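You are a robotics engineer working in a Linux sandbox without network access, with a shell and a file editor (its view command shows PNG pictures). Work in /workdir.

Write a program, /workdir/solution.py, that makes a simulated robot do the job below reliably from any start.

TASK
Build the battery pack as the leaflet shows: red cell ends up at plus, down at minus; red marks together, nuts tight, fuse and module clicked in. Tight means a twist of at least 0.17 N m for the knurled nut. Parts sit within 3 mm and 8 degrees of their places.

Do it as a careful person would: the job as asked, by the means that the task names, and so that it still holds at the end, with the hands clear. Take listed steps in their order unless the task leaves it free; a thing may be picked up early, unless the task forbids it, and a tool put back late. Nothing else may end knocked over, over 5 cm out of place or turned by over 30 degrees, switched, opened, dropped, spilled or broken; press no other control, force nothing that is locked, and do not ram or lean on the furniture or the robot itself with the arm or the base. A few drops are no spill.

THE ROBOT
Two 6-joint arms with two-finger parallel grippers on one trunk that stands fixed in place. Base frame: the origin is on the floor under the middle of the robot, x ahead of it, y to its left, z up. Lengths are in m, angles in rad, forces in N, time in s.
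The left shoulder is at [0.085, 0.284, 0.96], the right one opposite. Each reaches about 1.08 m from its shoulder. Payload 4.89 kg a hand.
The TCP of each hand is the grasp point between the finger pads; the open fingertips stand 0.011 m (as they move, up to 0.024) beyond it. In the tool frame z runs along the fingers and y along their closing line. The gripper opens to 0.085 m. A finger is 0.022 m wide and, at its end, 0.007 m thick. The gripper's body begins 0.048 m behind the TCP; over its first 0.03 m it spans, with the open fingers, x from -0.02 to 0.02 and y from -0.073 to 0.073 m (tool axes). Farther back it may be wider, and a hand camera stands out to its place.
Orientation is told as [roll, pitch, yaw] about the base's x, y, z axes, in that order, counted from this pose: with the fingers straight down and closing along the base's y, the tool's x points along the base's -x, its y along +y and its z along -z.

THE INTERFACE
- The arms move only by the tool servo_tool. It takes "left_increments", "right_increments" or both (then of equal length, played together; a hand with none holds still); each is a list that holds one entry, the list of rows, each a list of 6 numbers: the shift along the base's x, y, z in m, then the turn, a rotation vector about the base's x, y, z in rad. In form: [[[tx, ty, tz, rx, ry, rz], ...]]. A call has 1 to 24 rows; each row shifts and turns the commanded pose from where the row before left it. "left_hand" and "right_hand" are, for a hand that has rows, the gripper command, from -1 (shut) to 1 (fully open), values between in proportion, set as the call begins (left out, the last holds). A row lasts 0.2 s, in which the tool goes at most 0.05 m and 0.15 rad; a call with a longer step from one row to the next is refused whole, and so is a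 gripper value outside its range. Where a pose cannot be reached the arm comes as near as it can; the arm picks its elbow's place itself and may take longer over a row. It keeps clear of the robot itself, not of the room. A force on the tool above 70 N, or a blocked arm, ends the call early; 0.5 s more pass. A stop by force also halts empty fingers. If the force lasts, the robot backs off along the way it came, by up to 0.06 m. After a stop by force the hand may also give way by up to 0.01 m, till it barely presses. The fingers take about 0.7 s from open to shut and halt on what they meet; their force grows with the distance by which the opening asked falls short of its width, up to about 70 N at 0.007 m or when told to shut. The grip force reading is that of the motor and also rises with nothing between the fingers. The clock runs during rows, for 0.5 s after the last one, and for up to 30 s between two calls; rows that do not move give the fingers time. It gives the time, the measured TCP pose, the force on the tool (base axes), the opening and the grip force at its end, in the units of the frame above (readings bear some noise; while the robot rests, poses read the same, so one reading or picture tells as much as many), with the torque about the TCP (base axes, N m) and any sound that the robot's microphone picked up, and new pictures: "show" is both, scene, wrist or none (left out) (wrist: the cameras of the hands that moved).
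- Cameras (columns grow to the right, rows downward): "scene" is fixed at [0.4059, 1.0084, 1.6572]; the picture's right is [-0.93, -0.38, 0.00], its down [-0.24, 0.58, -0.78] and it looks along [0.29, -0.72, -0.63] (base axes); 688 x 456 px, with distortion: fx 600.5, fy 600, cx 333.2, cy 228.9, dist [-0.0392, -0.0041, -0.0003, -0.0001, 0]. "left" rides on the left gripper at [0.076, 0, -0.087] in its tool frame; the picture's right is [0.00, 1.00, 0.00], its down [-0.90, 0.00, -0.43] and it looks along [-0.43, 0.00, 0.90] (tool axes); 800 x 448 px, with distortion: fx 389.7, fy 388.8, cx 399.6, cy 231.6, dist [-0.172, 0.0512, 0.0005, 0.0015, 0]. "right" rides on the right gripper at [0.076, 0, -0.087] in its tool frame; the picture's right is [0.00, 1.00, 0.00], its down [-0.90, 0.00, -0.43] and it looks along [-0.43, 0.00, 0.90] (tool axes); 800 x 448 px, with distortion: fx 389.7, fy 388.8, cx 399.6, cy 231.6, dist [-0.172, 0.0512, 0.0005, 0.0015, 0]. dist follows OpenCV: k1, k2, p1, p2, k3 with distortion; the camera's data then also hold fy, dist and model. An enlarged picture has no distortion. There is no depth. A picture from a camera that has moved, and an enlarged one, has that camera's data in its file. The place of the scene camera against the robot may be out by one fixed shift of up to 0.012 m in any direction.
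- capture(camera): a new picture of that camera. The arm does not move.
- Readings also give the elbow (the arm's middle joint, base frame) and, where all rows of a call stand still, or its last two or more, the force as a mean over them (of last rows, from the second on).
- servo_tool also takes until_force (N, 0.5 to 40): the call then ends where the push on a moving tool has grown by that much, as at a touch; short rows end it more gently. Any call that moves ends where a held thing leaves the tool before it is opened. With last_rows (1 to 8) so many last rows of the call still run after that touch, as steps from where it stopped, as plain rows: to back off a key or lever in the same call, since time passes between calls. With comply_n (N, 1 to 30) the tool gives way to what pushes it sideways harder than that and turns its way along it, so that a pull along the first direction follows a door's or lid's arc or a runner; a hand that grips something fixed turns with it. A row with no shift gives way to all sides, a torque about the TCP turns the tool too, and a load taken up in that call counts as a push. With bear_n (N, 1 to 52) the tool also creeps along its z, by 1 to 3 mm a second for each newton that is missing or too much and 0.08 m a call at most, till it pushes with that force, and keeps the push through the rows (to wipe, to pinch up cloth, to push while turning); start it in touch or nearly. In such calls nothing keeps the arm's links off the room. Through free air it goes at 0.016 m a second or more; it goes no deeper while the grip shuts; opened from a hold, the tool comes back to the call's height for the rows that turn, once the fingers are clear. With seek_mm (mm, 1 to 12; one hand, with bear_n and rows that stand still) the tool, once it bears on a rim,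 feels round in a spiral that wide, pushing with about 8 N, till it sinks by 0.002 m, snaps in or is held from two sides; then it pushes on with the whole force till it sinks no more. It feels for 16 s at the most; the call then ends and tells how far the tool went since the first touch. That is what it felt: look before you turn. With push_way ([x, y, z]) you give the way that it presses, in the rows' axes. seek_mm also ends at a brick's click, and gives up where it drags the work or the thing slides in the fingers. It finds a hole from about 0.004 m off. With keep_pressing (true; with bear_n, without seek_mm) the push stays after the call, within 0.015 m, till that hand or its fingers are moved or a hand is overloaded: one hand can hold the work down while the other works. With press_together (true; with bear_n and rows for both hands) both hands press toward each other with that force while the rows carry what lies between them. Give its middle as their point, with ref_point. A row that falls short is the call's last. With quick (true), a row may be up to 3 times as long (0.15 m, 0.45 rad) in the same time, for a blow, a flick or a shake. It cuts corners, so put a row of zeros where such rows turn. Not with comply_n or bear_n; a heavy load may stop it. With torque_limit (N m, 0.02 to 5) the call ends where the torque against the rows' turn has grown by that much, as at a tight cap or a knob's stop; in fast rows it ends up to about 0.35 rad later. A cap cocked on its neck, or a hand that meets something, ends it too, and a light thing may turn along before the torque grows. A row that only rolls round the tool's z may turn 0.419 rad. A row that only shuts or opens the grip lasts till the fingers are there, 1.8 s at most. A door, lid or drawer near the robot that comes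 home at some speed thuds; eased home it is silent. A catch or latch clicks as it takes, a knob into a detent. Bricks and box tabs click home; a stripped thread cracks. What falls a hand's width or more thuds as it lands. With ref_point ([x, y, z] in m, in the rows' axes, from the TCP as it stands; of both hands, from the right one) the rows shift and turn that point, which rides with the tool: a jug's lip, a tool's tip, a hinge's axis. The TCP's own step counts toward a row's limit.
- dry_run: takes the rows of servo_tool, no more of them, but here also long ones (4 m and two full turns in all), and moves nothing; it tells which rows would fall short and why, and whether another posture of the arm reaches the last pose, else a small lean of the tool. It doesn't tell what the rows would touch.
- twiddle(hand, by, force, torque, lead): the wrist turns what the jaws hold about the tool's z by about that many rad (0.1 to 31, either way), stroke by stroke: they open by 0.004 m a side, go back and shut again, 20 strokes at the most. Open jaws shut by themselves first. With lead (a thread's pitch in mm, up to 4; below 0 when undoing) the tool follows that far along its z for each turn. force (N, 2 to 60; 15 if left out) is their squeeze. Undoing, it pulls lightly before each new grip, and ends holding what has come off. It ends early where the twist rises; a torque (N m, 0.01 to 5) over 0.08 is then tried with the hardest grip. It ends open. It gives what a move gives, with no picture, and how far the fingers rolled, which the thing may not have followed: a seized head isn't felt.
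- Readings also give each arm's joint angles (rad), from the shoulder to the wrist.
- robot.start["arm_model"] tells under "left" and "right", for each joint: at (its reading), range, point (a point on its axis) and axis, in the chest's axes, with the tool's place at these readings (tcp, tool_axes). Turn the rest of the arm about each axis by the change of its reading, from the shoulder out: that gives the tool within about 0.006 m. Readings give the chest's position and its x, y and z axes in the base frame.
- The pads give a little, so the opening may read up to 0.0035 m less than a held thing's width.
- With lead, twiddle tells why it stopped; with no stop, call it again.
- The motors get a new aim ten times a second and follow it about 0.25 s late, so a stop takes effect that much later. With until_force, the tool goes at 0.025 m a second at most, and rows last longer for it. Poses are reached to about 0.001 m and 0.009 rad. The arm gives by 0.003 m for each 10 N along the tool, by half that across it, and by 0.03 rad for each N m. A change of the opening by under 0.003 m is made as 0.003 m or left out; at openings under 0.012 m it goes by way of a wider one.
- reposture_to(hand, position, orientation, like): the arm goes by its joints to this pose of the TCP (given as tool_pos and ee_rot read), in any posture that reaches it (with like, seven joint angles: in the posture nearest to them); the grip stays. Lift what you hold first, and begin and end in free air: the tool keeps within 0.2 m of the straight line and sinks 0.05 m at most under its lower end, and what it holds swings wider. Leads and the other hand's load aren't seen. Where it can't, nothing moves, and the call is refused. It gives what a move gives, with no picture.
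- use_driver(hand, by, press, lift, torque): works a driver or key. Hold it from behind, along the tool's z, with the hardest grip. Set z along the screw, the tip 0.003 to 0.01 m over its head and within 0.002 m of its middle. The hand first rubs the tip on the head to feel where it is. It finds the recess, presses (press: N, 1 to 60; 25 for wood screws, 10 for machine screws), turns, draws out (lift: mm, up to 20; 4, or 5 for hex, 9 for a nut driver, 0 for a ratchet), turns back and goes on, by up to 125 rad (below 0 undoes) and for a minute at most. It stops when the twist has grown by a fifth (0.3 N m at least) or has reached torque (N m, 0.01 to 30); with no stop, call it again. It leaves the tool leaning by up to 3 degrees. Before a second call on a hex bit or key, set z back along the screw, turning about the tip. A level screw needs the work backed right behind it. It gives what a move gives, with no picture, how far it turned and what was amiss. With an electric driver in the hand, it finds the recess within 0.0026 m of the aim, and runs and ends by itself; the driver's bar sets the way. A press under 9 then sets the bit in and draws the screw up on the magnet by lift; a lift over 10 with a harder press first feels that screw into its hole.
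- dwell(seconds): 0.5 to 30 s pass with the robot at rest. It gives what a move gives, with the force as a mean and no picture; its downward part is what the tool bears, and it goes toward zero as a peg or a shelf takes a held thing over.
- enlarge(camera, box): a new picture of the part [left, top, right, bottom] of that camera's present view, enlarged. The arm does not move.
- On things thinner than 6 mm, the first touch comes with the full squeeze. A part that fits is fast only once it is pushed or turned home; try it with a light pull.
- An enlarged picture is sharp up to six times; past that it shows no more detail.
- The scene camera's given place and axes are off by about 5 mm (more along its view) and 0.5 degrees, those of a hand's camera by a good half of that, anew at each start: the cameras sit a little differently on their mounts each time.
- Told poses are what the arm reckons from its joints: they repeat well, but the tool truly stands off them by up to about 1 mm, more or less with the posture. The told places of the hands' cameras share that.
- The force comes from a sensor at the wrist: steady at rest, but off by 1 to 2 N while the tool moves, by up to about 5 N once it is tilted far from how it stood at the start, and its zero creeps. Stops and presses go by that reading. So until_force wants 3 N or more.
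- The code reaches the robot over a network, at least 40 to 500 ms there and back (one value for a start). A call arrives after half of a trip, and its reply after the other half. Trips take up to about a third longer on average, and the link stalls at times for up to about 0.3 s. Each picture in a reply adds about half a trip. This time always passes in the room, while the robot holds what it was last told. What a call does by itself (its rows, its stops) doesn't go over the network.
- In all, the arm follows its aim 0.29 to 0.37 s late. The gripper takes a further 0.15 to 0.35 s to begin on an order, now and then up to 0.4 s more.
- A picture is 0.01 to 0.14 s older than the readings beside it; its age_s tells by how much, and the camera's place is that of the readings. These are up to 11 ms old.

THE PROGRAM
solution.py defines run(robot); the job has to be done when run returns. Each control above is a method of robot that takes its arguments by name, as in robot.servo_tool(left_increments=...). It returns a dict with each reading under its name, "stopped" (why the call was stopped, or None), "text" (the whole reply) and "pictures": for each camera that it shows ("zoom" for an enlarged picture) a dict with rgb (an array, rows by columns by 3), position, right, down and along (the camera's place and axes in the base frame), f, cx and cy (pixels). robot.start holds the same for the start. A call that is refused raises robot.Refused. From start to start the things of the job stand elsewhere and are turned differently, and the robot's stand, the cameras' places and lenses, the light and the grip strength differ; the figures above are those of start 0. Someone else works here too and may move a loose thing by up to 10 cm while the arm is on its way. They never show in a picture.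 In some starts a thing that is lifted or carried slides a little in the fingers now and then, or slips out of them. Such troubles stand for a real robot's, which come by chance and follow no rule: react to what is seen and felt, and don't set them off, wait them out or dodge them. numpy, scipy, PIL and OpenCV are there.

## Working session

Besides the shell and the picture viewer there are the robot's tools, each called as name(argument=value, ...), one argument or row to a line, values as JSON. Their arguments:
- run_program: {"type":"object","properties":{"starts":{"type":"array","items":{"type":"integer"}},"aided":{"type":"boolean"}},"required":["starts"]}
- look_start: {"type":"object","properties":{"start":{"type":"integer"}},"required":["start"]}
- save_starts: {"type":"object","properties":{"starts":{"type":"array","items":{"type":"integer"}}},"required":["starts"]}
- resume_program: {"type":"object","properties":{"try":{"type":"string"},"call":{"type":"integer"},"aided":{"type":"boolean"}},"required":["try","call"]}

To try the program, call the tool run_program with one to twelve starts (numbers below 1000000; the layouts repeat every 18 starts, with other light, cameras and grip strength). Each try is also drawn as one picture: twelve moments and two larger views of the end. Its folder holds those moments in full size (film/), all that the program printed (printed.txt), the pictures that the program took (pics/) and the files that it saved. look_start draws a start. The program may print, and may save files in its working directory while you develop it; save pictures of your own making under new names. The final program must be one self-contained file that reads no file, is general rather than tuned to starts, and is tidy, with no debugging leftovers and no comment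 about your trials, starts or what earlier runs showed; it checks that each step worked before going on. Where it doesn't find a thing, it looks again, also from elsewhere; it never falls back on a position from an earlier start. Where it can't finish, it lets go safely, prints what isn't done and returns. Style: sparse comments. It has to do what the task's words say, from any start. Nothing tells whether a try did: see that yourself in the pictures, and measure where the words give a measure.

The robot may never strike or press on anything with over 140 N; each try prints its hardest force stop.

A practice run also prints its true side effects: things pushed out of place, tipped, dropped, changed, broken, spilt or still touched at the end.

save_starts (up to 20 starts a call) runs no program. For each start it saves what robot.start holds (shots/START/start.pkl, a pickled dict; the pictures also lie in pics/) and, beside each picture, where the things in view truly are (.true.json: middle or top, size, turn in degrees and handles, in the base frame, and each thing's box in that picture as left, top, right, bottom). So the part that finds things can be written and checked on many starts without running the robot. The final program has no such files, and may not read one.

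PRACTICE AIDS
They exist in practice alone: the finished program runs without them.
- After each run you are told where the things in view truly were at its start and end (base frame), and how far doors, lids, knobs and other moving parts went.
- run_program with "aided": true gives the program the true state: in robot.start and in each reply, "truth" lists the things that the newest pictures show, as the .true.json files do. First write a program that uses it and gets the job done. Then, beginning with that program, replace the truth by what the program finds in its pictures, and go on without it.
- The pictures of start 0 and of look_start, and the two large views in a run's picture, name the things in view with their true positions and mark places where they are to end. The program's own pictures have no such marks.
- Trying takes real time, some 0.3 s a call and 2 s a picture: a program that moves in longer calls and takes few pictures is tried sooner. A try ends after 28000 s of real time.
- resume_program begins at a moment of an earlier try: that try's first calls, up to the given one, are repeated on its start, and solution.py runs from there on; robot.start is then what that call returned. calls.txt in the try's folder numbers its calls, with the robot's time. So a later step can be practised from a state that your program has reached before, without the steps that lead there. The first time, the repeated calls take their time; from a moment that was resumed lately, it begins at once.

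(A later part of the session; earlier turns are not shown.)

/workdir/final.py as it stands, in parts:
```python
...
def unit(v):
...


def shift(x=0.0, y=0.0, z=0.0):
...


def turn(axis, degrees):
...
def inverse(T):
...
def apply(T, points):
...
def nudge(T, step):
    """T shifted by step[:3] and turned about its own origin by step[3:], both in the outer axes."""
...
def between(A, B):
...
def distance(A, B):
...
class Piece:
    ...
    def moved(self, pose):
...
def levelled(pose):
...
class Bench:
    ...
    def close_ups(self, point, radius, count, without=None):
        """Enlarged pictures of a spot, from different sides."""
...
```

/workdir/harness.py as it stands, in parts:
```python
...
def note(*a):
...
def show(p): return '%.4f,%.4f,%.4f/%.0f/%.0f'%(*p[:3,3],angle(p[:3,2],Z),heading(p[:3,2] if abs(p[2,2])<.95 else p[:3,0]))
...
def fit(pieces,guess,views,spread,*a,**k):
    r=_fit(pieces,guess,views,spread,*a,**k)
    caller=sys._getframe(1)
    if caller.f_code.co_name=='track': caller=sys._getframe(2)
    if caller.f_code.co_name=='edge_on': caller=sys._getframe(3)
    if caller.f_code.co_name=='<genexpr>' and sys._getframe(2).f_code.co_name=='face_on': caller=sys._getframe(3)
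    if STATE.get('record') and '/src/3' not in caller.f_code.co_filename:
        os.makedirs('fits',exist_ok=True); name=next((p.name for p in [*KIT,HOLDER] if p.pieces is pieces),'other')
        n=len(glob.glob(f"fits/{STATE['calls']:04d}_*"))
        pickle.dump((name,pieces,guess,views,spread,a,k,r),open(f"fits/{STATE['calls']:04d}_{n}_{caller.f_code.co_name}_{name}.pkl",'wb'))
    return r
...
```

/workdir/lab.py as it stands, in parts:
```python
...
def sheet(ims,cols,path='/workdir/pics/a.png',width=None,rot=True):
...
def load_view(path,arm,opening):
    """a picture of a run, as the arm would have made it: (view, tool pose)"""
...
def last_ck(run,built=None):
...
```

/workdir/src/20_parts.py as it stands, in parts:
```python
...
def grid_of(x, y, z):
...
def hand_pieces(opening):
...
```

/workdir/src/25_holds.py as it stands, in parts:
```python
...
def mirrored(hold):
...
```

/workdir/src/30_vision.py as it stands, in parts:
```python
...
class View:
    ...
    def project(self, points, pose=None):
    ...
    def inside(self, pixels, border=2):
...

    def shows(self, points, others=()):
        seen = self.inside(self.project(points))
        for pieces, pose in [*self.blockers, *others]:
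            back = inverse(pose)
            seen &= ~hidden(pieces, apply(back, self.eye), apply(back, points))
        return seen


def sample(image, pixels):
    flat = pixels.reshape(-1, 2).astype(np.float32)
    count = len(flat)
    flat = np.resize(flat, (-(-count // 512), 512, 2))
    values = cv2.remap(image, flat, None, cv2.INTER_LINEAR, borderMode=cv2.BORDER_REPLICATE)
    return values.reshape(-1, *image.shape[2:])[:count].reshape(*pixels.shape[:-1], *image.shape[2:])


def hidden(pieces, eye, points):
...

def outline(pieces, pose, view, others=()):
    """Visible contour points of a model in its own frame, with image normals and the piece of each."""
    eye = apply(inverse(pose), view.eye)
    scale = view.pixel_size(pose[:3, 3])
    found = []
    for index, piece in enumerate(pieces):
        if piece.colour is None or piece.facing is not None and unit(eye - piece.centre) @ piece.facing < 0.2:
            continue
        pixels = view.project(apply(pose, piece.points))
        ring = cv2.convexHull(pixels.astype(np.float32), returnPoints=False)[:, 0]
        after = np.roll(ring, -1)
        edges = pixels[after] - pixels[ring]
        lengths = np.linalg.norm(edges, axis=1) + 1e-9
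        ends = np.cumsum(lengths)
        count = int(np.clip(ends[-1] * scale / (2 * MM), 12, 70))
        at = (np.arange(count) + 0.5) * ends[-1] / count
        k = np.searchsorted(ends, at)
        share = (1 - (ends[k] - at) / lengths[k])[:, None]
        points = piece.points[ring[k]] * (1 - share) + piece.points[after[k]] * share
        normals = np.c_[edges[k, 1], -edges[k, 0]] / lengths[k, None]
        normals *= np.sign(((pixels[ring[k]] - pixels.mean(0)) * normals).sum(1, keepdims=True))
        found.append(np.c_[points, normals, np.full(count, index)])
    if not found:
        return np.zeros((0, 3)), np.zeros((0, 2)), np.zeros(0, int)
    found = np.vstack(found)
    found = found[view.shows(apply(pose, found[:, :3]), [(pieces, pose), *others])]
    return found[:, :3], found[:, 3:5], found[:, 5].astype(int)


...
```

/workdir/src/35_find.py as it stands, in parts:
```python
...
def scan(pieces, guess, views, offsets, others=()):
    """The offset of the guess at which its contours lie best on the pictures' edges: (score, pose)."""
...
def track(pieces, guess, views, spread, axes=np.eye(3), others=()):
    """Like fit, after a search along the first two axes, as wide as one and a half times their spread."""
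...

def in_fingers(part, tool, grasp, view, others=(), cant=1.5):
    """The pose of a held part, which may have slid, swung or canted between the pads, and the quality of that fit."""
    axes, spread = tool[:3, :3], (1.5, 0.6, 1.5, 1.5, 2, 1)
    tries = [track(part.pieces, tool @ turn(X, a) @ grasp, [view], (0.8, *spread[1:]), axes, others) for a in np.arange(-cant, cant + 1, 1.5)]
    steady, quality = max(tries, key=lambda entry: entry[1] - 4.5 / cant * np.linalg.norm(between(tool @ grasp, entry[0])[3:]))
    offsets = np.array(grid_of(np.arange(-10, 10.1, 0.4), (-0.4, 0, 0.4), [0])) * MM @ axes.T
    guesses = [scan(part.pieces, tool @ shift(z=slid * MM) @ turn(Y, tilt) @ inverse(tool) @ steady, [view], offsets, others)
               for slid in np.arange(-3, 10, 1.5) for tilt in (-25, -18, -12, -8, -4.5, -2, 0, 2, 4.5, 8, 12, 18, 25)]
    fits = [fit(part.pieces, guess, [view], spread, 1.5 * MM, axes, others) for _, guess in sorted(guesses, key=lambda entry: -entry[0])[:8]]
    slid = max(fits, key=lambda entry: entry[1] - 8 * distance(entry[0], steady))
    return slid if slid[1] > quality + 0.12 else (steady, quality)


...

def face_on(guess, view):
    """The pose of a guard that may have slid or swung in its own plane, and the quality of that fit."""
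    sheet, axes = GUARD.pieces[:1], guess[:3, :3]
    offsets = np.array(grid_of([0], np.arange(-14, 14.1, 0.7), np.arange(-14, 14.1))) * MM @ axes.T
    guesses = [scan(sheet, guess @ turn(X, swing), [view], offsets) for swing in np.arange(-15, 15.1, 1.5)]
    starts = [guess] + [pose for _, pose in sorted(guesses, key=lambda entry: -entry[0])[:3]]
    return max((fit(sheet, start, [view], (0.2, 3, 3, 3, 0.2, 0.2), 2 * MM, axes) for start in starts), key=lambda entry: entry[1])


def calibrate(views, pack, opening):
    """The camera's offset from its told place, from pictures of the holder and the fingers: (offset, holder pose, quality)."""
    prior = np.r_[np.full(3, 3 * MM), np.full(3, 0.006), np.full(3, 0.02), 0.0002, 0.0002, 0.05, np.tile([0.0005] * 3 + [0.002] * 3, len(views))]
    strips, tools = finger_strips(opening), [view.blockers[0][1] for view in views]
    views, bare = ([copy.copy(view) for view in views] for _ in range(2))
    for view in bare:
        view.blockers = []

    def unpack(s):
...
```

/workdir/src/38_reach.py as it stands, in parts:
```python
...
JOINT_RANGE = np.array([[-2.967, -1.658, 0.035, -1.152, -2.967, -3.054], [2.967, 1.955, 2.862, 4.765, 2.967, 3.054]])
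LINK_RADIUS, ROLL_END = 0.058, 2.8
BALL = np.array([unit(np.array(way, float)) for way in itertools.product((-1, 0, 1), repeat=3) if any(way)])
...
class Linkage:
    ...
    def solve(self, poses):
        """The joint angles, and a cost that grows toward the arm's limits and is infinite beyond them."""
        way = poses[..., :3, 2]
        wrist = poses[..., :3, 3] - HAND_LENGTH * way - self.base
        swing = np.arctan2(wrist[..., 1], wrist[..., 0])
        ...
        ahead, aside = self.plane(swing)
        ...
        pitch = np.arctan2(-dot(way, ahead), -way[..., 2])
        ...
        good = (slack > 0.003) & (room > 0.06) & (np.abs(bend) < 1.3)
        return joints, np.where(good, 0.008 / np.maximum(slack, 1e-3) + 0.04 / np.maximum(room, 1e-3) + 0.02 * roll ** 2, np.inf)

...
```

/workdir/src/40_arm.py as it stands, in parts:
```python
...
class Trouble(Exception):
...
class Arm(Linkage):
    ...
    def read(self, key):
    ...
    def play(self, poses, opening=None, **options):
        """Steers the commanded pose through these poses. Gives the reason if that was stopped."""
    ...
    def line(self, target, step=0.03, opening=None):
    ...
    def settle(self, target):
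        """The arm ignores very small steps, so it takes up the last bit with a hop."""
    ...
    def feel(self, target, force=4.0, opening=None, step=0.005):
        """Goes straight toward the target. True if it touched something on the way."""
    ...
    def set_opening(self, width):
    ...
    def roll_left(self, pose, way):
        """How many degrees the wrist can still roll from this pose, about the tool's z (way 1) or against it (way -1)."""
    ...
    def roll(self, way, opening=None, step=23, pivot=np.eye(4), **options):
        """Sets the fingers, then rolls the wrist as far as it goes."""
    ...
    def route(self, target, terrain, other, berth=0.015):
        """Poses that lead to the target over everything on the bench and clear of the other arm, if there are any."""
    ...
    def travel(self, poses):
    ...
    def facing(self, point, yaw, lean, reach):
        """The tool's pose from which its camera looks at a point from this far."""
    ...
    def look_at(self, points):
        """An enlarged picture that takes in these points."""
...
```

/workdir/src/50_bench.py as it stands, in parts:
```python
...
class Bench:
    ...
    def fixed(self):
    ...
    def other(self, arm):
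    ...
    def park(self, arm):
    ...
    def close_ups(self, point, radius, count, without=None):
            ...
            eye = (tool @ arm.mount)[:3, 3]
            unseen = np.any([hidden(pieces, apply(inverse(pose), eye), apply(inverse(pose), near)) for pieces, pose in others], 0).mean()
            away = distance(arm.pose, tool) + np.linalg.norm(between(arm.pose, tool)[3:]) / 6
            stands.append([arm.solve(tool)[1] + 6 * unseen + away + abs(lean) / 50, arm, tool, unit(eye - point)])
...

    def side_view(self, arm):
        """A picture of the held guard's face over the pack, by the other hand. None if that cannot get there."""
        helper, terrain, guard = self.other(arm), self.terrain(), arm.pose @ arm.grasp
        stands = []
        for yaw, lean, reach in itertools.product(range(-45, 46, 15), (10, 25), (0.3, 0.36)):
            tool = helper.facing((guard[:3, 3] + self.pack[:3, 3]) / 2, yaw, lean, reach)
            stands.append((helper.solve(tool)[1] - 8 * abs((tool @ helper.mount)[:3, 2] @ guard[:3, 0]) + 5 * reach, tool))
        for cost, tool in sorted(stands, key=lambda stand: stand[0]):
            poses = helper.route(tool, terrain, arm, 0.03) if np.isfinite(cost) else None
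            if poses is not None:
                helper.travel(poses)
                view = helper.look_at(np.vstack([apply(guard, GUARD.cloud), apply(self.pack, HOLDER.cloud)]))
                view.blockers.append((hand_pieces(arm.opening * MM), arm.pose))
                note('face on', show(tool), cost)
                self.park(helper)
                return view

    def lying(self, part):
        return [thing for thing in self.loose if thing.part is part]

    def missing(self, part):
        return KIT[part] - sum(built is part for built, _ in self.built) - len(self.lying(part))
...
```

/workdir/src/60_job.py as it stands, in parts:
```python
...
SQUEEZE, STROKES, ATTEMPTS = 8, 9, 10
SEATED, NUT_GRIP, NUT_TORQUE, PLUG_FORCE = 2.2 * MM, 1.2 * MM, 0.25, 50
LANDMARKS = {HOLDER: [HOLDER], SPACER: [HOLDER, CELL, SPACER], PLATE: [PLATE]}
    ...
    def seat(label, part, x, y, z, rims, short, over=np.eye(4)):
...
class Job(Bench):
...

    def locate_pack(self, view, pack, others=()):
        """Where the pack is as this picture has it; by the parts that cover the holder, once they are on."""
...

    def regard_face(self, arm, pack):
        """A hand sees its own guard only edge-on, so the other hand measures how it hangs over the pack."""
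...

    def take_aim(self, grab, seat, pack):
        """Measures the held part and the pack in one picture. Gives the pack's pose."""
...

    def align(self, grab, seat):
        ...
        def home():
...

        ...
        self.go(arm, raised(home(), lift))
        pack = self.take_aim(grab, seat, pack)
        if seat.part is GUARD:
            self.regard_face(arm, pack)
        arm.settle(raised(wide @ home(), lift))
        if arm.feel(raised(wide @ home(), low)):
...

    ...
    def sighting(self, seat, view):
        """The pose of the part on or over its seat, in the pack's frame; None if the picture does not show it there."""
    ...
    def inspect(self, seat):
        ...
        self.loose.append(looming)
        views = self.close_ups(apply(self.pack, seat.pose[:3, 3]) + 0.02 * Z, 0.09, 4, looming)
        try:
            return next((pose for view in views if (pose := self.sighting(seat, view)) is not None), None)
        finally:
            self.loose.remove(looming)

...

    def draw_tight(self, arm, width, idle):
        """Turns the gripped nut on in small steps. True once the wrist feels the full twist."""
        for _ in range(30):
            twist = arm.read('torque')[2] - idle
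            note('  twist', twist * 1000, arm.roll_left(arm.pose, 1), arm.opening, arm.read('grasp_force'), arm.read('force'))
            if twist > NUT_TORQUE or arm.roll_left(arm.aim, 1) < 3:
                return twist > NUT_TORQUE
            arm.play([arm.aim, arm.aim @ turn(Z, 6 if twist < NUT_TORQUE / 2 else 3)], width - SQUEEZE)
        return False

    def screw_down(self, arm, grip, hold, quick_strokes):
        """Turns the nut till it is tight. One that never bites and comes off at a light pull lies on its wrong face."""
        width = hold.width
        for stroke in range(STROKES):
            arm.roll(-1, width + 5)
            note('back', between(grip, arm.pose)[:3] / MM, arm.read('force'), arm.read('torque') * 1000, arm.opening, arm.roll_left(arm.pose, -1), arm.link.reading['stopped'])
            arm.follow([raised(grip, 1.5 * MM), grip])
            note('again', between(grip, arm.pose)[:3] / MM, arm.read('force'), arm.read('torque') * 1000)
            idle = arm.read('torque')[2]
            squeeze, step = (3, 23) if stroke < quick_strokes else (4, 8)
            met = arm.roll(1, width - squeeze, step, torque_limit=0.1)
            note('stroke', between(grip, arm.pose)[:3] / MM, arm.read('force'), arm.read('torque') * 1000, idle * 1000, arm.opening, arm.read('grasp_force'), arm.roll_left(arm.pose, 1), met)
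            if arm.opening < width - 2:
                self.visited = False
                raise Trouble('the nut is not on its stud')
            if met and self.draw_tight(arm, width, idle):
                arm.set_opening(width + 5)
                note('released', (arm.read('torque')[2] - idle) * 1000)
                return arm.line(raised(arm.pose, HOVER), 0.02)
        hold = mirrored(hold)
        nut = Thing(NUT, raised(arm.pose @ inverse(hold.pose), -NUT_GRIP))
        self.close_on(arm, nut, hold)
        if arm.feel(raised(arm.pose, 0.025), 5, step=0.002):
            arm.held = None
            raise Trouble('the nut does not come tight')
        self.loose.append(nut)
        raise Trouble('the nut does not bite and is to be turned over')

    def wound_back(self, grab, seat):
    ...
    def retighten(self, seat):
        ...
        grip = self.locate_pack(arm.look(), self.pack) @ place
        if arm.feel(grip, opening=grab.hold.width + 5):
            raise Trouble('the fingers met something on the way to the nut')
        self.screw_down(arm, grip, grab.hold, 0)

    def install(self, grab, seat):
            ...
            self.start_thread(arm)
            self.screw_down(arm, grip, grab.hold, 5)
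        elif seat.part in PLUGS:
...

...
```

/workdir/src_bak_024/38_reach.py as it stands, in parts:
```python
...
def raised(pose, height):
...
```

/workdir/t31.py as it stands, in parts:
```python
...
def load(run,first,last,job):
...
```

resume_program(
  try="039_start99",
  call=641,
)

```text
start 99: the program ran to its end; ended at 1418 s after 12 calls; force stops 0; side effects: pack balancer is still touched; pack fuse is still touched; picture: runs/042_start99/film.png
truly, at the start (base frame, m): battery cell middle [0.65, 0.29, 0.785], turned -115.0 degrees; battery cell middle [0.65, 0.235, 0.785], turned -90.0 degrees; battery cell middle [0.65, 0.18, 0.785], turned -65.0 degrees; battery cell middle [0.618, 0.028, 0.785], turned 158.0 degrees; battery cell middle [0.71, 0.29, 0.785], turned -90.0 degrees; battery cell middle [0.71, 0.235, 0.785], turned -65.0 degrees; battery cell middle [0.71, 0.18, 0.785], turned -115.0 degrees; battery cell middle [0.702, 0.085, 0.785], turned -45.0 degrees; nylon sleeve middle [0.807, 0.277, 0.763], turned 59.0 degrees; side guard middle [0.861, -0.195, 0.788], turned -90.0 degrees; nylon sleeve middle [0.697, 0.337, 0.763], turned -147.0 degrees; side guard middle [0.861, -0.325, 0.788], turned -90.0 degrees; cell spacer middle [0.785, -0.26, 0.768], turned -90.0 degrees; contact plate middle [0.668, -0.26, 0.768], turned -90.0 degrees; knurled nut middle [0.607, 0.237, 0.756], turned 159.0 degrees; knurled nut middle [0.779, 0.346, 0.756], turned -70.0 degrees
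truly, at the end (base frame, m): battery cell middle [0.757, -0.042, 0.789], turned 168.0 degrees; battery cell middle [0.801, -0.017, 0.789], turned 169.0 degrees; battery cell middle [0.801, -0.042, 0.789], turned -21.0 degrees; battery cell middle [0.801, -0.069, 0.789], turned 67.0 degrees; battery cell middle [0.757, -0.017, 0.789], turned -159.0 degrees; battery cell middle [0.801, 0.009, 0.789], turned -140.0 degrees; battery cell middle [0.757, 0.009, 0.789], turned -175.0 degrees; battery cell middle [0.757, -0.068, 0.789], turned -87.0 degrees; nylon sleeve middle [0.779, -0.097, 0.791], turned 58.0 degrees; side guard middle [0.74, -0.029, 0.789], turned -90.0 degrees; nylon sleeve middle [0.779, 0.038, 0.791], turned -148.0 degrees; side guard middle [0.82, -0.029, 0.789], turned 90.0 degrees; cell spacer middle [0.779, -0.03, 0.814], turned -90.0 degrees; contact plate middle [0.779, -0.029, 0.834], turned -90.0 degrees; knurled nut middle [0.78, 0.038, 0.835], turned 63.0 degrees; knurled nut middle [0.779, -0.098, 0.835], turned -175.0 degrees
```

```bash
cd /workdir; cut -c1-230 runs/042_start99/notes.txt; python3 - <<'E'
from lab import *
fs=sorted(glob.glob('runs/042_start99/pics/*zoom.png'),key=lambda f:int(os.path.basename(f).split('_')[0]))[-8:]
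sheet([np.array(Image.open(f).convert('RGB')) for f in fs],2,width=600); print(fs)
E
```

```text
[641 1366s] start 0.7628,-0.0473,0.8993/154/-0 [ 0.4 -0.8  2.2] [180. -10. -30.] 33.90 None
[641 1366s] route True
[645 1412s]   bear 15 [ 0.2 -0.1 -0.2 -0.  -9.  -1. ] [-1.4  1.  13.7] None 
[645 1412s] 15 [ 0.2 -0.1 -0.2 -0.  -9.  -1. ] None
[648 1414s]   bear 30 [  2.6   0.2  -1.1  -6.2 -21.    0.8] [ 1.8  1.7 28.2] None 
[648 1414s] 30 [  2.8   0.1  -1.3  -6.2 -30.   -0.2] None
[651 1417s]   bear 50 [  6.4  -0.2 -14.9   6.2 -17.    4.3] [ 2.3 -1.3 49.9] None 
[651 1417s] 50 [  9.2  -0.1 -16.2   0.  -47.    4. ] None
['runs/042_start99/pics/699_zoom.png', 'runs/042_start99/pics/700_zoom.png', 'runs/042_start99/pics/702_zoom.png', 'runs/042_start99/pics/703_zoom.png', 'runs/042_start99/pics/705_zoom.png', 'runs/042_start99/pics/706_zoom.png', 'runs/042_start99/pics/708_zoom.png', 'runs/042_start99/pics/709_zoom.png']
```

View /workdir/pics/a.png

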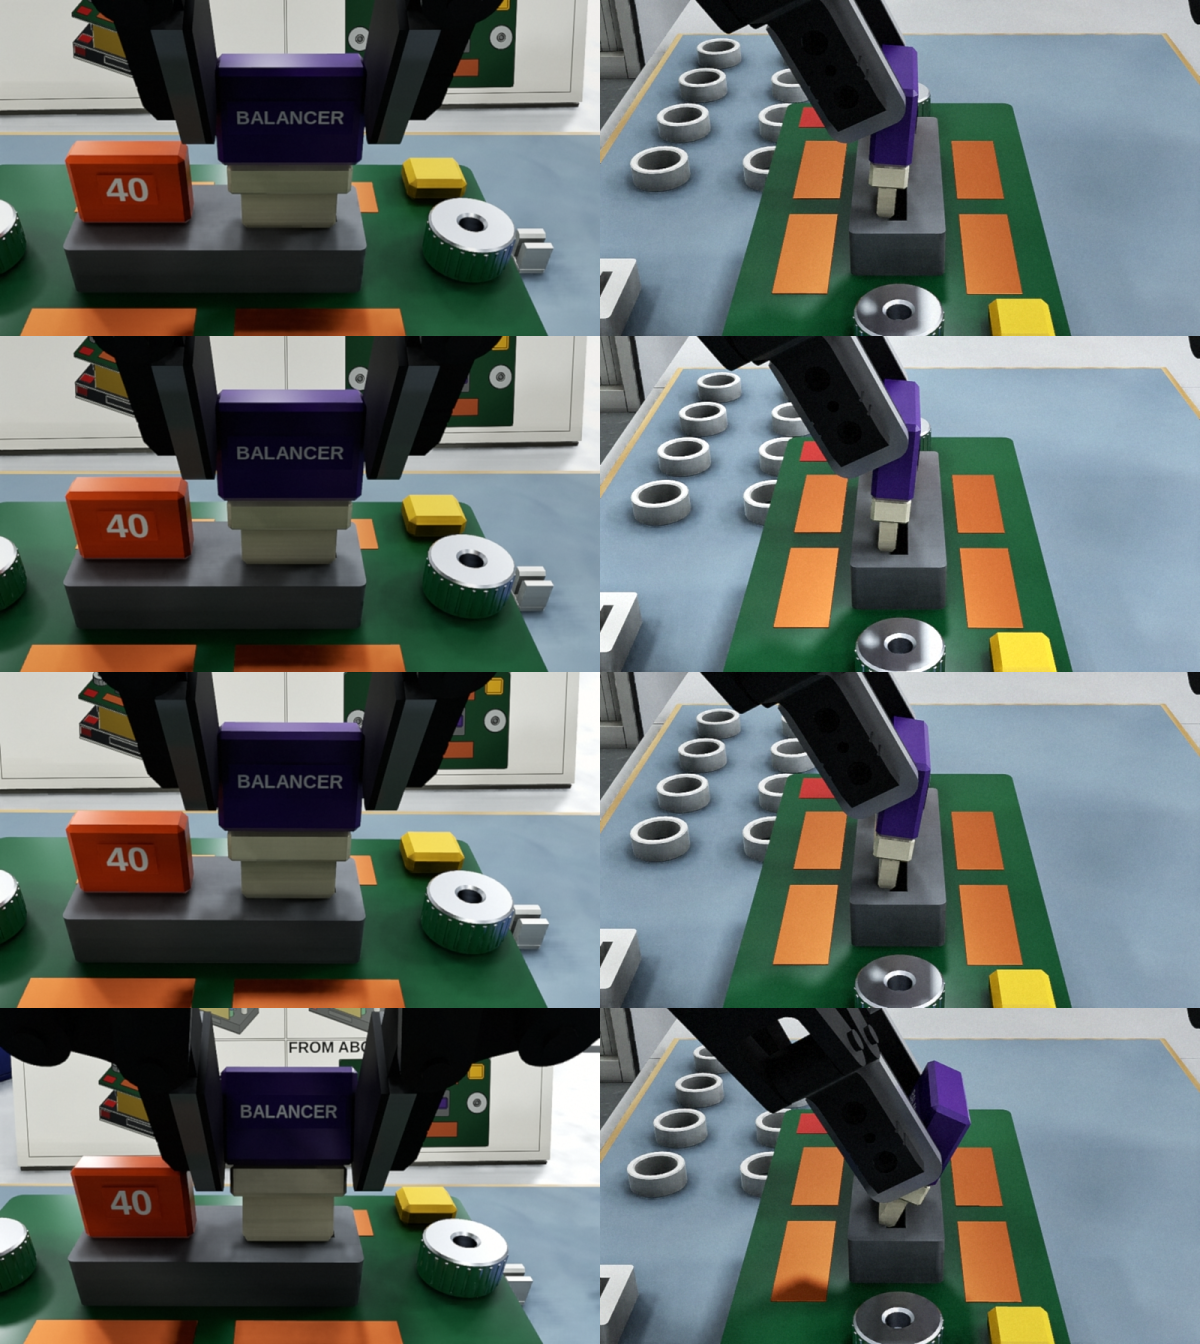

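```bash
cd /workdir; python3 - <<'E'
import glob,re
for f in sorted(glob.glob('runs/0[234]*/notes.txt')):
    L=open(f).read().splitlines()
    for i,l in enumerate(L):
        if 'sunk 7.50' in l and 'aligned' in L[i-1]:
            j=max(k for k in range(i) if ' plan ' in L[k])
            regs=[re.sub(r'\s+',' ',x.split('regard')[1]) for x in L[j:i] if 'regard' in x]
            r=[' '.join(x.replace('[',' ').replace(']',' ').split()[k] for k in (0,1,3,5)) for x in regs]
            after=' '.join(L[i+1:i+9])
            hold=re.findall(r'\((\w+ \d+) ',L[j])[-1]
            print(f[5:17].ljust(12),L[j].split('plan ')[1][:4],hold.ljust(8),' | '.join(r).ljust(46),'h',l.split('[')[2].split()[2],'seek' if 'seek' in after else '', 'snap' if 'snap' in after else 'NOSNAP','TROUBLE' if 'TROUBLE' in after else '')
E
```

```text
024_start29/ fuse left 60  0.93 -0.6 -0.1 33.5 | 0.92 -0.3 -0.9 -137.     h 9.  snap 
024_start29/ modu right 30 0.83 -0.7 0.3 0.3 | 0.69 -0. 0. 0.6            h 9.6  snap 
024_start31/ fuse left 30  0.71 1.3 0.3 -1.1 | 0.71 0.1 0.3 -2.           h 9.7  snap 
024_start31/ modu right 30 0.68 1.6 1. -4.1 | 0.74 0.1 0.1 1.4            h 9.2  snap 
024_start32/ fuse left 30  0.94 1.3 0.4 -2.3 | 0.94 -0.4 0.2 -1.7         h 9.5  snap 
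024_start32/ modu right 30 0.36 1.6 0.7 -3.2 | 0.81 0.5 0.2 1.            h 10.2  snap 
024_start34/ fuse left 30  0.81 -0.3 0.1 -1.2 | 0.67 0.1 0.3 -2.4         h 9.2  snap 
024_start34/ modu right 30 0.61 -0.8 -0.3 4.6 | 0.60 0.1 0.3 -0.6         h 9.  snap 
027_start37/ fuse right 30 0.77 -0.5 -0.4 1.2 | 0.83 0.4 -1.4 77.         h 10.  snap 
027_start37/ modu right 30 0.49 0.7 -0.1 -2.5 | 0.52 0.8 -0. 1.4          h 12.8 seek snap 
027_start38/ fuse left 30  0.88 0.1 0.4 -1.8 | 0.89 0.1 0.3 -1.8          h 9.1  snap 
027_start38/ modu right 30 0.77 1.4 0.4 0.1 | 0.72 1. -0.6 3.             h 11.  snap 
027_start48/ fuse left 30  0.93 -0.4 0.1 1.1 | 0.79 -0.7 0.2 -1.4         h 9.9  snap 
027_start48/ modu right 30 0.71 -1.1 0.1 0.1 | 0.76 -0.3 0.1 -0.5         h 9.4  snap 
027_start57/ fuse right 30 0.68 -0. -0.1 0.6 | 0.77 -0.4 0. -1.5          h 9.3  snap 
027_start57/ modu left 30  0.84 -0.5 -0.2 -1. | 0.84 -0.2 0.3 1.4         h 9.5  snap 
028_start44/ fuse right 30 0.68 0.3 -0.3 0.9 | 0.74 -0.4 0.1 -1.5         h 9.8  snap 
028_start44/ modu right 30 0.64 0.8 0. -3.4 | 0.58 1.1 -0.2 3.9           h 12.1 seek snap 
028_start46/ fuse left 45  0.97 -1.2 0. 3.3 | 0.98 -0. -0.1 -0.4          h 8.9  snap 
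028_start46/ modu right 30 0.72 1.2 -0.1 1.2 | 0.66 -0.1 -0. 0.7          h 8.8  snap 
028_start51/ fuse right 30 0.82 -3.4 3.6 32.9 | 0.81 0.4 0.1 -1.          h 8.2  snap 
028_start51/ modu right 30 0.67 -1.1 0.1 1.4 | 0.51 1. -0.6 2.7           h 9.3  snap 
028_start61/ fuse right 45 0.94 -1.3 -0.6 35.7 | 0.74 -0.8 0. -3.7        h 11.8 seek snap 
028_start61/ modu right 30 0.80 1.5 0.9 -2.1 | 0.71 0.4 0.2 0.7           h 9.8  snap 
040_start102 fuse left 45  0.95 0.9 1.3 36.8 | 0.36 -1.1 0.4 -0.9         h 8.7  snap 
040_start102 modu right 30 0.60 1.1 -0.3 1.9 | 0.45 0.6 -0.6 3.4          h 11.5 seek snap 
040_start106 fuse left 30  0.85 0.1 0.3 -2.2 | 0.72 -0.4 0.1 -1.9         h 9.6  snap 
040_start106 modu right 30 0.80 0.4 -0.1 3.1 | 0.70 -0.4 0. -0.           h 10.  snap 
040_start99/ fuse right 30 0.69 -0.8 -0. -0.7 | 0.87 -0.4 -0. -2.9        h 9.1  snap 
040_start99/ modu left 30  0.80 1.4 0.9 -36.9 | 0.77 -0.9 2.7 36.         h 8.7  snap 
```

```bash
cd /workdir && cp -r src src_bak_042 && python3 - <<'E'
def sub(p,old,new):
    s=open(p).read(); assert s.count(old)==1,(p,old,s.count(old)); open(p,'w').write(s.replace(old,new))
def between_(p,a,b,new):
    s=open(p).read(); i=s.index(a); j=s.index(b,i); open(p,'w').write(s[:i]+new+s[j:])

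between_('src/35_find.py','def face_on(','def calibrate(','''def between_pads(pieces, guess, axes, view, others):
    """The pose of a held part that may have slid or swung in the plane of the pads, and the quality of that fit."""
    offsets = np.array(grid_of(np.arange(-14, 14.1, 0.7), [0], np.arange(-14, 14.1, 0.7))) * MM @ axes.T
    guesses = [scan(pieces, nudge(guess, np.r_[0, 0, 0, swing * axes[:, 1]]), [view], offsets, others) for swing in np.radians(np.arange(-15, 15.1, 1.5))]
    starts = [guess] + [pose for _, pose in sorted(guesses, key=lambda entry: -entry[0])[:3]]
    return max((fit(pieces, start, [view], (3, 0.2, 3, 0.2, 3, 0.2), 2 * MM, axes, others) for start in starts), key=lambda entry: entry[1])


''')
between_('src/50_bench.py','    def side_view(','    def lying(','''    def side_view(self, arm):
        """A picture of the held part over the pack along the fingers' closing line, by the other hand. None if that cannot get there."""
        helper, terrain, hand = self.other(arm), self.terrain(), (hand_pieces(arm.opening * MM), arm.pose)
        points = apply(arm.pose @ arm.grasp, arm.held.part.cloud)
        stands = []
        for yaw, lean, reach in itertools.product(range(-135, 136, 15), (10, 25), (0.3, 0.36)):
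            tool = helper.facing((points.mean(0) + self.pack[:3, 3]) / 2, yaw, lean, reach)
            eye = (tool @ helper.mount)[:3, 3]
            worth = in_sight(eye, points[::3], [hand, *self.fixed()]).mean() * abs(unit(eye - points.mean(0)) @ arm.pose[:3, 1])
            stands.append((helper.solve(tool)[1] - 10 * worth + 5 * reach, tool))
        for cost, tool in sorted(stands, key=lambda stand: stand[0]):
            poses = helper.route(tool, terrain, arm, 0.03) if np.isfinite(cost) else None
            if poses is not None:
                helper.travel(poses)
                view = helper.look_at(np.vstack([points, apply(self.pack, HOLDER.cloud)]))
                view.blockers.append(hand)
                note('side view', show(tool), cost)
                self.park(helper)
                return view

''')
sub('src/50_bench.py',"""            unseen = np.any([hidden(pieces, apply(inverse(pose), eye), apply(inverse(pose), near)) for pieces, pose in others], 0).mean()
""","""            unseen = 1 - in_sight(eye, near, others).mean()
""")
between_('src/30_vision.py','    def shows(','def sample(','''    def shows(self, points, others=()):
        return self.inside(self.project(points)) & in_sight(self.eye, points, [*self.blockers, *others])


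''')
sub('src/30_vision.py','def outline(','''def in_sight(eye, points, things):
    seen = np.ones(len(points), bool)
    for pieces, pose in things:
        back = inverse(pose)
        seen &= ~hidden(pieces, apply(back, eye), apply(back, points))
    return seen


def outline(''')
between_('src/60_job.py','    def regard_face(','    def take_aim(','''    def regard_aside(self, arm, pack):
        """A hand's own camera cannot tell a slide along its line of sight, so the other hand measures how the part hangs over the pack."""
        view, part, held = self.side_view(arm), arm.held.part, arm.pose @ arm.grasp
        if view:
            view.pose = pack @ inverse(self.locate_pack(view, pack, [(part.pieces, held)])) @ view.pose
            pose, quality = between_pads(part.pieces[:1] if part is GUARD else part.pieces, held, arm.pose[:3, :3], view, self.fixed())
            note('  aside', quality, between(held, pose) / MM)
            if quality > 0.4:
                arm.grasp = inverse(arm.pose) @ pose

''')
sub('src/60_job.py',"self.regard_face(arm, pack)","self.regard_aside(arm, pack)")
sub('src/60_job.py',"""        pack = self.take_aim(grab, seat, pack)
        arm.settle(raised(home(), low))""","""        pack = self.take_aim(grab, seat, pack)
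        if seat.part in PLUGS:
            self.regard_aside(arm, pack)
        arm.settle(raised(home(), low))""")
sub('src/38_reach.py',"""        return joints, np.where(good, 0.008 / np.maximum(slack, 1e-3) + 0.04 / np.maximum(room, 1e-3) + 0.02 * roll ** 2, np.inf)""",
"""        cost = 0.008 / np.maximum(slack, 1e-3) + 0.04 / np.maximum(room, 1e-3) + 0.02 * roll ** 2 + 40 * np.maximum(bend - NEAR_FOREARM, 0)
        return joints, np.where(good, cost, np.inf)""")
sub('src/38_reach.py',"LINK_RADIUS, ROLL_END = 0.058, 2.8","LINK_RADIUS, ROLL_END, NEAR_FOREARM = 0.058, 2.8, 0.85")
sub('harness.py',"=='face_on'","=='between_pads'")
E
cat sf.py; sed -n 1,91p lab.py
```

```text
"""sf.py [-r] files: overlay of recorded fits (-r: refit with present code)"""
from lab import *
def crop(view,pieces,pose,size=400,pad=1.25,found=True):
    px=view.project(apply(pose,np.vstack([p.points for p in pieces]))); px=np.clip(px,0,view.size); c=(px.min(0)+px.max(0))/2; h=max((px.max(0)-px.min(0)).max()/2*pad,25)
    k=size/2/h; M=np.array([[k,0,size/2-k*c[0]],[0,k,size/2-k*c[1]]])
    im=cv2.warpAffine(view.rgb,M,(size,size),flags=cv2.INTER_CUBIC)
    im=(255*(im/255.)**.75).astype(np.uint8)
    f=match(pieces,pose,view,0.7*MM) if found else [[]]
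    if len(f[0]):
        ok=(np.abs(misses(pose,view,f))<max(.39*MM,1.04*view.pixel_size(pose[:3,3])))&(f[3]>.5)
        for (u,v),g in zip(view.project(apply(pose,f[0]))@M[:,:2].T+M[:,2],ok): cv2.circle(im,(int(u*16),int(v*16)),18,(0,255,255) if g else (255,0,255),-1,cv2.LINE_AA,4)
    return im
if __name__=='__main__':
    a=sys.argv[1:]; refit='-r' in a; ims=[]
    size=next((int(x[2:]) for x in a if x.startswith('-s')),400)
    for f in [x for x in a if x[0]!='-']:
        name,pieces,guess,views,spread,ar,k,(pose,q)=pickle.load(open(f,'rb'))
        if refit:
            pieces={**PARTS,'holder':HOLDER}[name].pieces if name!='other' else pieces
            pose,q=fit(pieces,guess,views,spread,*ar,**k)
        print(os.path.basename(f),round(q,2),between(guess,pose)/MM)
        ims+=[crop(v,pieces,pose,size) for v in views]
    sheet(ims,min(len(ims),1600//size))
import pickle, glob, json, sys, time
from harness import *
from PIL import Image
from scipy.optimize import least_squares
np.set_printoptions(precision=4,suppress=True,linewidth=200)
def draw(view, items, scale=1):
    im=cv2.resize(view.rgb,None,fx=scale,fy=scale,interpolation=cv2.INTER_CUBIC)
    for pieces,pose in items:
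        pts,n,i=outline(pieces,pose,view)
        if len(pts):
            for u,v in (view.project(apply(pose,pts))+.5)*scale-.5:
                cv2.circle(im,(int(u*16),int(v*16)),16,(0,255,255),-1,cv2.LINE_AA,4)
    return im
def sheet(ims,cols,path='/workdir/pics/a.png',width=None,rot=True):
    h,w=ims[0].shape[:2]
    if width: h=int(h*width/w); w=width
    ims=[cv2.resize(i[::-1,::-1] if rot else i,(w,h),interpolation=cv2.INTER_AREA) for i in ims]
    while len(ims)%cols: ims.append(ims[0]*0)
    Image.fromarray(np.vstack([np.hstack(ims[i:i+cols]) for i in range(0,len(ims),cols)])).save(path)
def bundle(build, dims, pose, hv, corr, free_cam=True, free_pose=(0,1,2,3,4,5), reaches=(5,4,3,2,1.5,1,.7,.5,.5)):
    """dims dict refined along with pose and camera corrections"""
    names=list(dims); hands=sorted({h for h,v in hv}) if free_cam else []
    for reach in reaches:
        pieces=build(**dims)
        for h,v in hv: v.pose=v.told@corr[h]
        found=[match(pieces,pose,v,reach*MM) for h,v in hv]
        # derivative of contour points wrt dims through nearest vertices
        dP=[]
        for n in names:
            p2=build(**{**dims,n:dims[n]+1e-2}); row=[]
            for f in found:
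                D=np.zeros_like(f[0])
                for i in np.unique(f[4]):
                    m=f[4]==i; V=pieces[i].points; dV=(p2[i].points-V)/1e-2
                    A=np.c_[V,np.ones(len(V))]; coef=np.linalg.lstsq(A,dV,rcond=1e-9)[0]
                    D[m]=np.c_[f[0][m],np.ones(m.sum())]@coef
                row.append(D)
            dP.append(row)
        fp=list(free_pose)
        def unpack(x):
            s=np.zeros(6); s[fp]=x[:len(fp)]*1e-3
            c={h:corr[h]@nudge(np.eye(4),x[len(fp)+6*i:len(fp)+6*i+6]*1e-3) for i,h in enumerate(hands)}
            return nudge(pose,s),{**corr,**c},x[len(fp)+6*len(hands):]
        def res(x):
            P,c,dd=unpack(x); o=[]
            for k,((h,v),f) in enumerate(zip(hv,found)):
                pts=f[0]+sum(d*dP[j][k] for j,d in enumerate(dd)) if len(dd) else f[0]
                o.append(misses(P,v,(pts,f[1],f[2]),v.told@c[h])*f[3]/MM)
            return np.concatenate(o+[x*0.02])
        r=least_squares(res,np.zeros(len(fp)+6*len(hands)+len(names)),loss='cauchy',f_scale=max(reach*.2,.12),max_nfev=15)
        pose,corr,dd=unpack(r.x); dims={n:dims[n]+d for n,d in zip(names,dd)}
    for h,v in hv: v.pose=v.told@corr[h]
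    print('median miss mm',np.median(np.abs(r.fun)).round(3),'pos',pose[:3,3],'rot',np.degrees(Rotation.from_matrix(pose[:3,:3]).as_rotvec()).round(2),{n:round(float(d),2) for n,d in dims.items()})
    return dims,pose,corr
def shape(build,dims,items,reaches=(1.5,1,.7,.5,.4,.4),prior=.3):
    """items: [(views,pose)] each with a free pose; dims shared"""
    names=list(dims); poses=[p for v,p in items]
    for reach in reaches:
        pieces=build(**dims); found=[[match(pieces,p,v,reach*MM) for v in vs] for (vs,_),p in zip(items,poses)]
        def deriv(n,f):
            p2=build(**{**dims,n:dims[n]+1e-2}); D=np.zeros_like(f[0])
            for i in np.unique(f[4]):
                m=f[4]==i; V=pieces[i].points; dV=(p2[i].points-V)/1e-2
                D[m]=np.c_[f[0][m],np.ones(m.sum())]@np.linalg.lstsq(np.c_[V,np.ones(len(V))],dV,rcond=1e-9)[0]
            return D
        dP=[[np.array([deriv(n,f) for n in names]) for f in fs] for fs in found]
        def res(x):
            o=[]
            for k,((vs,_),p) in enumerate(zip(items,poses)):
                P=nudge(p,x[len(names)+6*k:][:6]*1e-3*[1,1,1,20,20,20])
                for v,f,D in zip(vs,found[k],dP[k]): o.append(misses(P,v,(f[0]+np.tensordot(x[:len(names)],D,1),f[1],f[2]))*f[3]/MM)
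            return np.concatenate(o+[x*prior*.3])
        r=least_squares(res,np.zeros(len(names)+6*len(items)),loss='cauchy',f_scale=max(reach*.2,.08),max_nfev=12)
        dims={n:dims[n]+d for n,d in zip(names,r.x)}; poses=[nudge(p,r.x[len(names)+6*k:][:6]*1e-3*[1,1,1,20,20,20]) for k,p in enumerate(poses)]
    print('median',np.median(np.abs(r.fun)).round(3),{n:round(float(d),2) for n,d in dims.items()},[(between(a[1],p)/MM) for a,p in zip(items,poses)])
    return dims,poses
def load_view(path,arm,opening):
    """a picture of a run, as the arm would have made it: (view, tool pose)"""
    pic=json.load(open(path+'.json')); pic=pic.get('camera',pic) if isinstance(pic.get('camera'),dict) else pic
    pic['rgb']=np.array(Image.open(path+'.png').convert('RGB')); pic['position']=np.array(pic['position'])+arm.bias
    for k in('right','along','down'): pic[k]=np.array(pic[k])
    v=View(pic,arm.correction); tool=v.told@inverse(arm.mount); v.blockers=[(finger_pieces(opening*MM),tool)]
    return v,tool
def last_ck(run,built=None):
    for c in sorted(glob.glob(f'runs/{run}/ck*.pkl'),key=lambda f:int(f.split('ck')[-1][:-4]))[::-1]:
        job=restore(None,c)
        if built is None or len(job.built)==built: return job
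def topview(job,centre,half=.15,extra=(),scale=2):
    t=Terrain(job.pack,job.things()+list(extra)); h=t.maps[TIGHT]; i,j=((np.array(centre[:2])-t.corner)/MM).astype(int); n=int(half/MM)
    im=np.clip((h[max(i-n,0):i+n,j-n:j+n]-.735)/.13,0,1)**.5
    return cv2.resize(cv2.applyColorMap((im*255).astype(np.uint8),cv2.COLORMAP_TURBO)[...,::-1],None,fx=scale,fy=scale,interpolation=cv2.INTER_NEAREST)
```

```bash
cd /workdir && python3 - <<'E'
import glob,re,numpy as np
F=[];O=[];S=[]
for f in sorted(glob.glob('runs/0[234]*/notes.txt')):
    L=open(f).read().splitlines()
    for i,l in enumerate(L):
        if ' released ' in l and 'twist' in L[i-1]:
            v=[float(x) for x in re.findall(r'-?\d+\.?\d*',L[i-1].split('twist')[1])]
            F.append(np.hypot(v[4],v[5])); O.append(v[2])
        if '] stroke ' in l and '041' not in f:
            v=[float(x) for x in re.findall(r'-?\d+\.?\d*',l.split('stroke')[1])]
            S.append(np.hypot(v[3],v[4]))
print(len(F),np.sort(F).round(1)[-12:],np.sort(O)[[0,1,2,-1]]); print(len(S),np.sort(S).round(1)[-20:])
E
```

```text
32 [1.6 1.8 2.8 3.  3.1 3.6 3.6 3.6 4.9 5.2 6.7 7.7] [22.  22.2 22.2 23. ]
282 [5.5 5.6 5.6 5.6 5.6 5.7 5.7 5.7 5.7 5.8 5.8 5.9 5.9 6.1 6.4 6.6 6.6 6.9
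 9.1 9.2]
```

```bash
cd /workdir && python3 - <<'E'
def sub(p,old,new):
    s=open(p).read(); assert s.count(old)==1,(p,old,s.count(old)); open(p,'w').write(s.replace(old,new))
def between_(p,a,b,new):
    s=open(p).read(); i=s.index(a); j=s.index(b,i); open(p,'w').write(s[:i]+new+s[j:])
J='src/60_job.py'
between_(J,'    def locate_pack(','    def regard_aside(','''    def landmark(self, pack):
        """What the pack is located by: the holder, or the parts that cover it. Gives its pieces, its place and the other parts."""
        stack = [(HOLDER, np.eye(4)), *self.built]
        top, place = [entry for entry in stack if entry[0] in LANDMARKS][-1]
        pieces = [piece.moved(inverse(place) @ pose) for part, pose in stack if part in LANDMARKS[top] for piece in part.pieces]
        return pieces, place, [(part.pieces, pack @ pose) for part, pose in stack if part not in LANDMARKS[top]]

    def locate_pack(self, view, pack, others=()):
        """Where the pack is as this picture has it."""
        pieces, place, built = self.landmark(pack)
        others = [*others, *built]
        pose, quality = track(pieces, pack @ place, [view], (2, 2, 0.7, 0.1, 0.1, 0.3), others=others)
        note('pack', round(quality, 2), between(self.pack @ place, pose) / MM)
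        count = quality * len(outline(pieces, pose, view, others)[0])
        return pose @ inverse(place) if quality > 0.55 and count > 50 or quality > 0.4 and count > 200 else pack

    def check_board(self, view):
        """The board slides easily, and takes the pack and the loose parts along."""
        pieces, place, _ = self.landmark(self.pack)
        pose = slid_to(pieces, self.pack @ place, view)
        note('board', between(self.pack @ place, pose) / MM)
        if distance(self.pack @ place, pose) > 4 * MM:
            self.pack = levelled(pose @ inverse(place))
            raise Trouble('the board has slid')

''')
sub(J,'''        views = self.close_ups(apply(self.pack, seat.pose[:3, 3]) + 0.02 * Z, 0.09, 4, looming)
        try:
            return next((pose for view in views if (pose := self.sighting(seat, view)) is not None), None)
        finally:''','''        try:
            for view in self.close_ups(apply(self.pack, seat.pose[:3, 3]) + 0.02 * Z, 0.09, 4, looming):
                self.check_board(view)
                if (pose := self.sighting(seat, view)) is not None:
                    return pose
        finally:''')
sub('src/35_find.py','def in_fingers(','''def slid_to(pieces, guess, view):
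    """Where a thing stands that may have slid some centimetres on the level; the guess, unless the picture is clear about it."""
    stands = np.array(grid_of(range(-48, 49, 16), range(-48, 49, 16), [0])) * MM
    offsets = np.array(grid_of(range(-8, 9), range(-8, 9), [0])) * MM
    scanned = sorted((scan(pieces, shift(*stand) @ guess, [view], offsets) for stand in stands), key=lambda entry: -entry[0])
    steady, *moved = (fit(pieces, start, [view], (3, 3, 0, 0, 0, 3)) for start in [guess, *(pose for _, pose in scanned[:4])])
    pose, quality = max((steady[0], steady[1] + 0.15), *moved, key=lambda entry: entry[1])
    return pose if quality > 0.5 else guess


def in_fingers(''')
between_(J,'    def draw_tight(','        hold = mirrored(hold)','''    def draw_tight(self, arm, width, idle):
        """Turns the gripped nut on in small steps. True once the wrist feels the full twist."""
        for _ in range(30):
            twist = arm.read('torque')[2] - idle
            note('  twist', twist * 1000, arm.roll_left(arm.pose, 1), arm.opening, arm.read('grasp_force'), arm.read('force'))
            if twist > NUT_TORQUE or arm.roll_left(arm.aim, 1) < 3:
                return twist > NUT_TORQUE and arm.opening > width - 2
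            arm.play([arm.aim, arm.aim @ turn(Z, 6 if twist < NUT_TORQUE / 2 else 3)], width - SQUEEZE)
        return False

    def regrip(self, arm, grip, opening):
        """Brings the open fingers round the nut for a new stroke. They roll back above the parts that stand beside it."""
        arm.set_opening(opening)
        arm.line(raised(arm.aim, OVER_PLATE))
        arm.roll(-1)
        arm.line(raised(grip, OVER_PLATE))
        arm.settle(raised(grip, OVER_PLATE))
        if arm.feel(grip):
            raise Trouble('the fingers met something on the way to the nut')
        note('again', between(grip, arm.pose)[:3] / MM, arm.read('force'), arm.read('torque') * 1000)

    def screw_down(self, arm, grip, hold, fresh):
        """Turns the nut till it is tight. One that never bites and comes off at a light pull lies on its wrong face."""
        width = hold.width
        for stroke in range(STROKES):
            self.regrip(arm, grip, width + 5)
            idle = arm.read('torque')[2]
            squeeze, step = (3, 23) if fresh and stroke < 5 else (4, 8)
            met = arm.roll(1, width - squeeze, step, torque_limit=0.1)
            note('stroke', between(grip, arm.pose)[:3] / MM, arm.read('force'), arm.read('torque') * 1000, idle * 1000, arm.opening, arm.read('grasp_force'), arm.roll_left(arm.pose, 1), met)
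            if arm.opening < width - 2:
                self.visited = fresh
                raise Trouble('the nut is not on its stud')
            if met and self.draw_tight(arm, width, idle):
                arm.set_opening(width + 5)
                note('released', (arm.read('torque')[2] - idle) * 1000)
                return arm.line(raised(arm.pose, HOVER), 0.02)
''')
sub(J,'''        if arm.feel(grip, opening=grab.hold.width + 5):
            raise Trouble('the fingers met something on the way to the nut')
        self.screw_down(arm, grip, grab.hold, 0)''','''        self.screw_down(arm, grip, grab.hold, False)''')
sub(J,"self.screw_down(arm, grip, grab.hold, 5)","self.screw_down(arm, grip, grab.hold, True)")
sub(J,"SEATED, NUT_GRIP, NUT_TORQUE, PLUG_FORCE = 2.2 * MM, 1.2 * MM, 0.25, 50","SEATED, NUT_GRIP, OVER_PLATE = 2.2 * MM, 1.2 * MM, 16 * MM\nNUT_TORQUE, PLUG_FORCE = 0.25, 50")
E
grep -n "opening=" src/*.py | cut -c1-170
cat > t56.py <<'E'
from lab import *
import random
fs=sorted(glob.glob('runs/040*/fits/*locate_pack*')+glob.glob('runs/028*/fits/*locate_pack*')); random.seed(1); random.shuffle(fs); out=[]
for f in fs[:150]:
    name,pieces,guess,views,spread,ar,k,(pose,q)=pickle.load(open(f,'rb'))
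    a=random.uniform(0,6.3); g=shift(3*MM*np.cos(a),3*MM*np.sin(a))@pose
    p,q2=track(pieces,g,views,(2,2,.7,.1,.1,.3),others=ar[2]); out.append((distance(p,pose)/MM,q,q2,f))
print(np.percentile([o[0] for o in out],[50,90,97,100]))
for o in sorted(out)[-6:]: print('%.2f %.2f %.2f'%o[:3],o[3])
job=last_ck('040_start102',15); R='runs/039_start102/pics/'
for n in ('659_zoom','661_zoom','663_zoom','665_zoom','667_zoom','674_zoom'):
    for arm in job.arms[1:]:
        v,tool=load_view(R+n,arm,85); pieces,place,_=job.landmark(job.pack); t=time.time()
        print(n,between(job.pack@place,slid_to(pieces,job.pack@place,v))/MM,round(time.time()-t,1))
E
python3 t56.py
```

```text
src/40_arm.py:52:    def play(self, poses, opening=None, **options):
src/40_arm.py:66:    def follow(self, poses, opening=None):
src/40_arm.py:79:    def line(self, target, step=0.03, opening=None):
src/40_arm.py:91:    def feel(self, target, force=4.0, opening=None, step=0.005):
src/40_arm.py:117:    def roll(self, way, opening=None, step=23, pivot=np.eye(4), **options):
[0.0612 0.2059 3.1477 5.9686]
3.05 0.00 0.65 runs/040_start99/fits/0398_0_locate_pack_other.pkl
3.23 0.84 0.85 runs/028_start61/fits/0628_0_locate_pack_other.pkl
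3.41 0.00 0.97 runs/040_start102/fits/0423_0_locate_pack_other.pkl
3.56 0.00 0.97 runs/028_start46/fits/0386_0_locate_pack_other.pkl
5.53 0.54 0.26 runs/028_start45/fits/0411_0_locate_pack_other.pkl
5.97 0.57 0.26 runs/040_start102/fits/0350_0_locate_pack_other.pkl
659_zoom [-6.6918 10.5176  0.      0.      0.     -5.518 ] 0.5
661_zoom [-6.5939 10.8349  0.      0.      0.     -5.2444] 0.6
663_zoom [-6.8536 10.5222  0.      0.      0.     -6.4244] 0.7
665_zoom [-6.5413 10.7691  0.      0.      0.     -4.4092] 0.6
667_zoom [-6.6631 10.7042  0.      0.      0.     -4.8893] 0.4
674_zoom [-6.9831 10.6961  0.      0.      0.     -6.0553] 0.4
```

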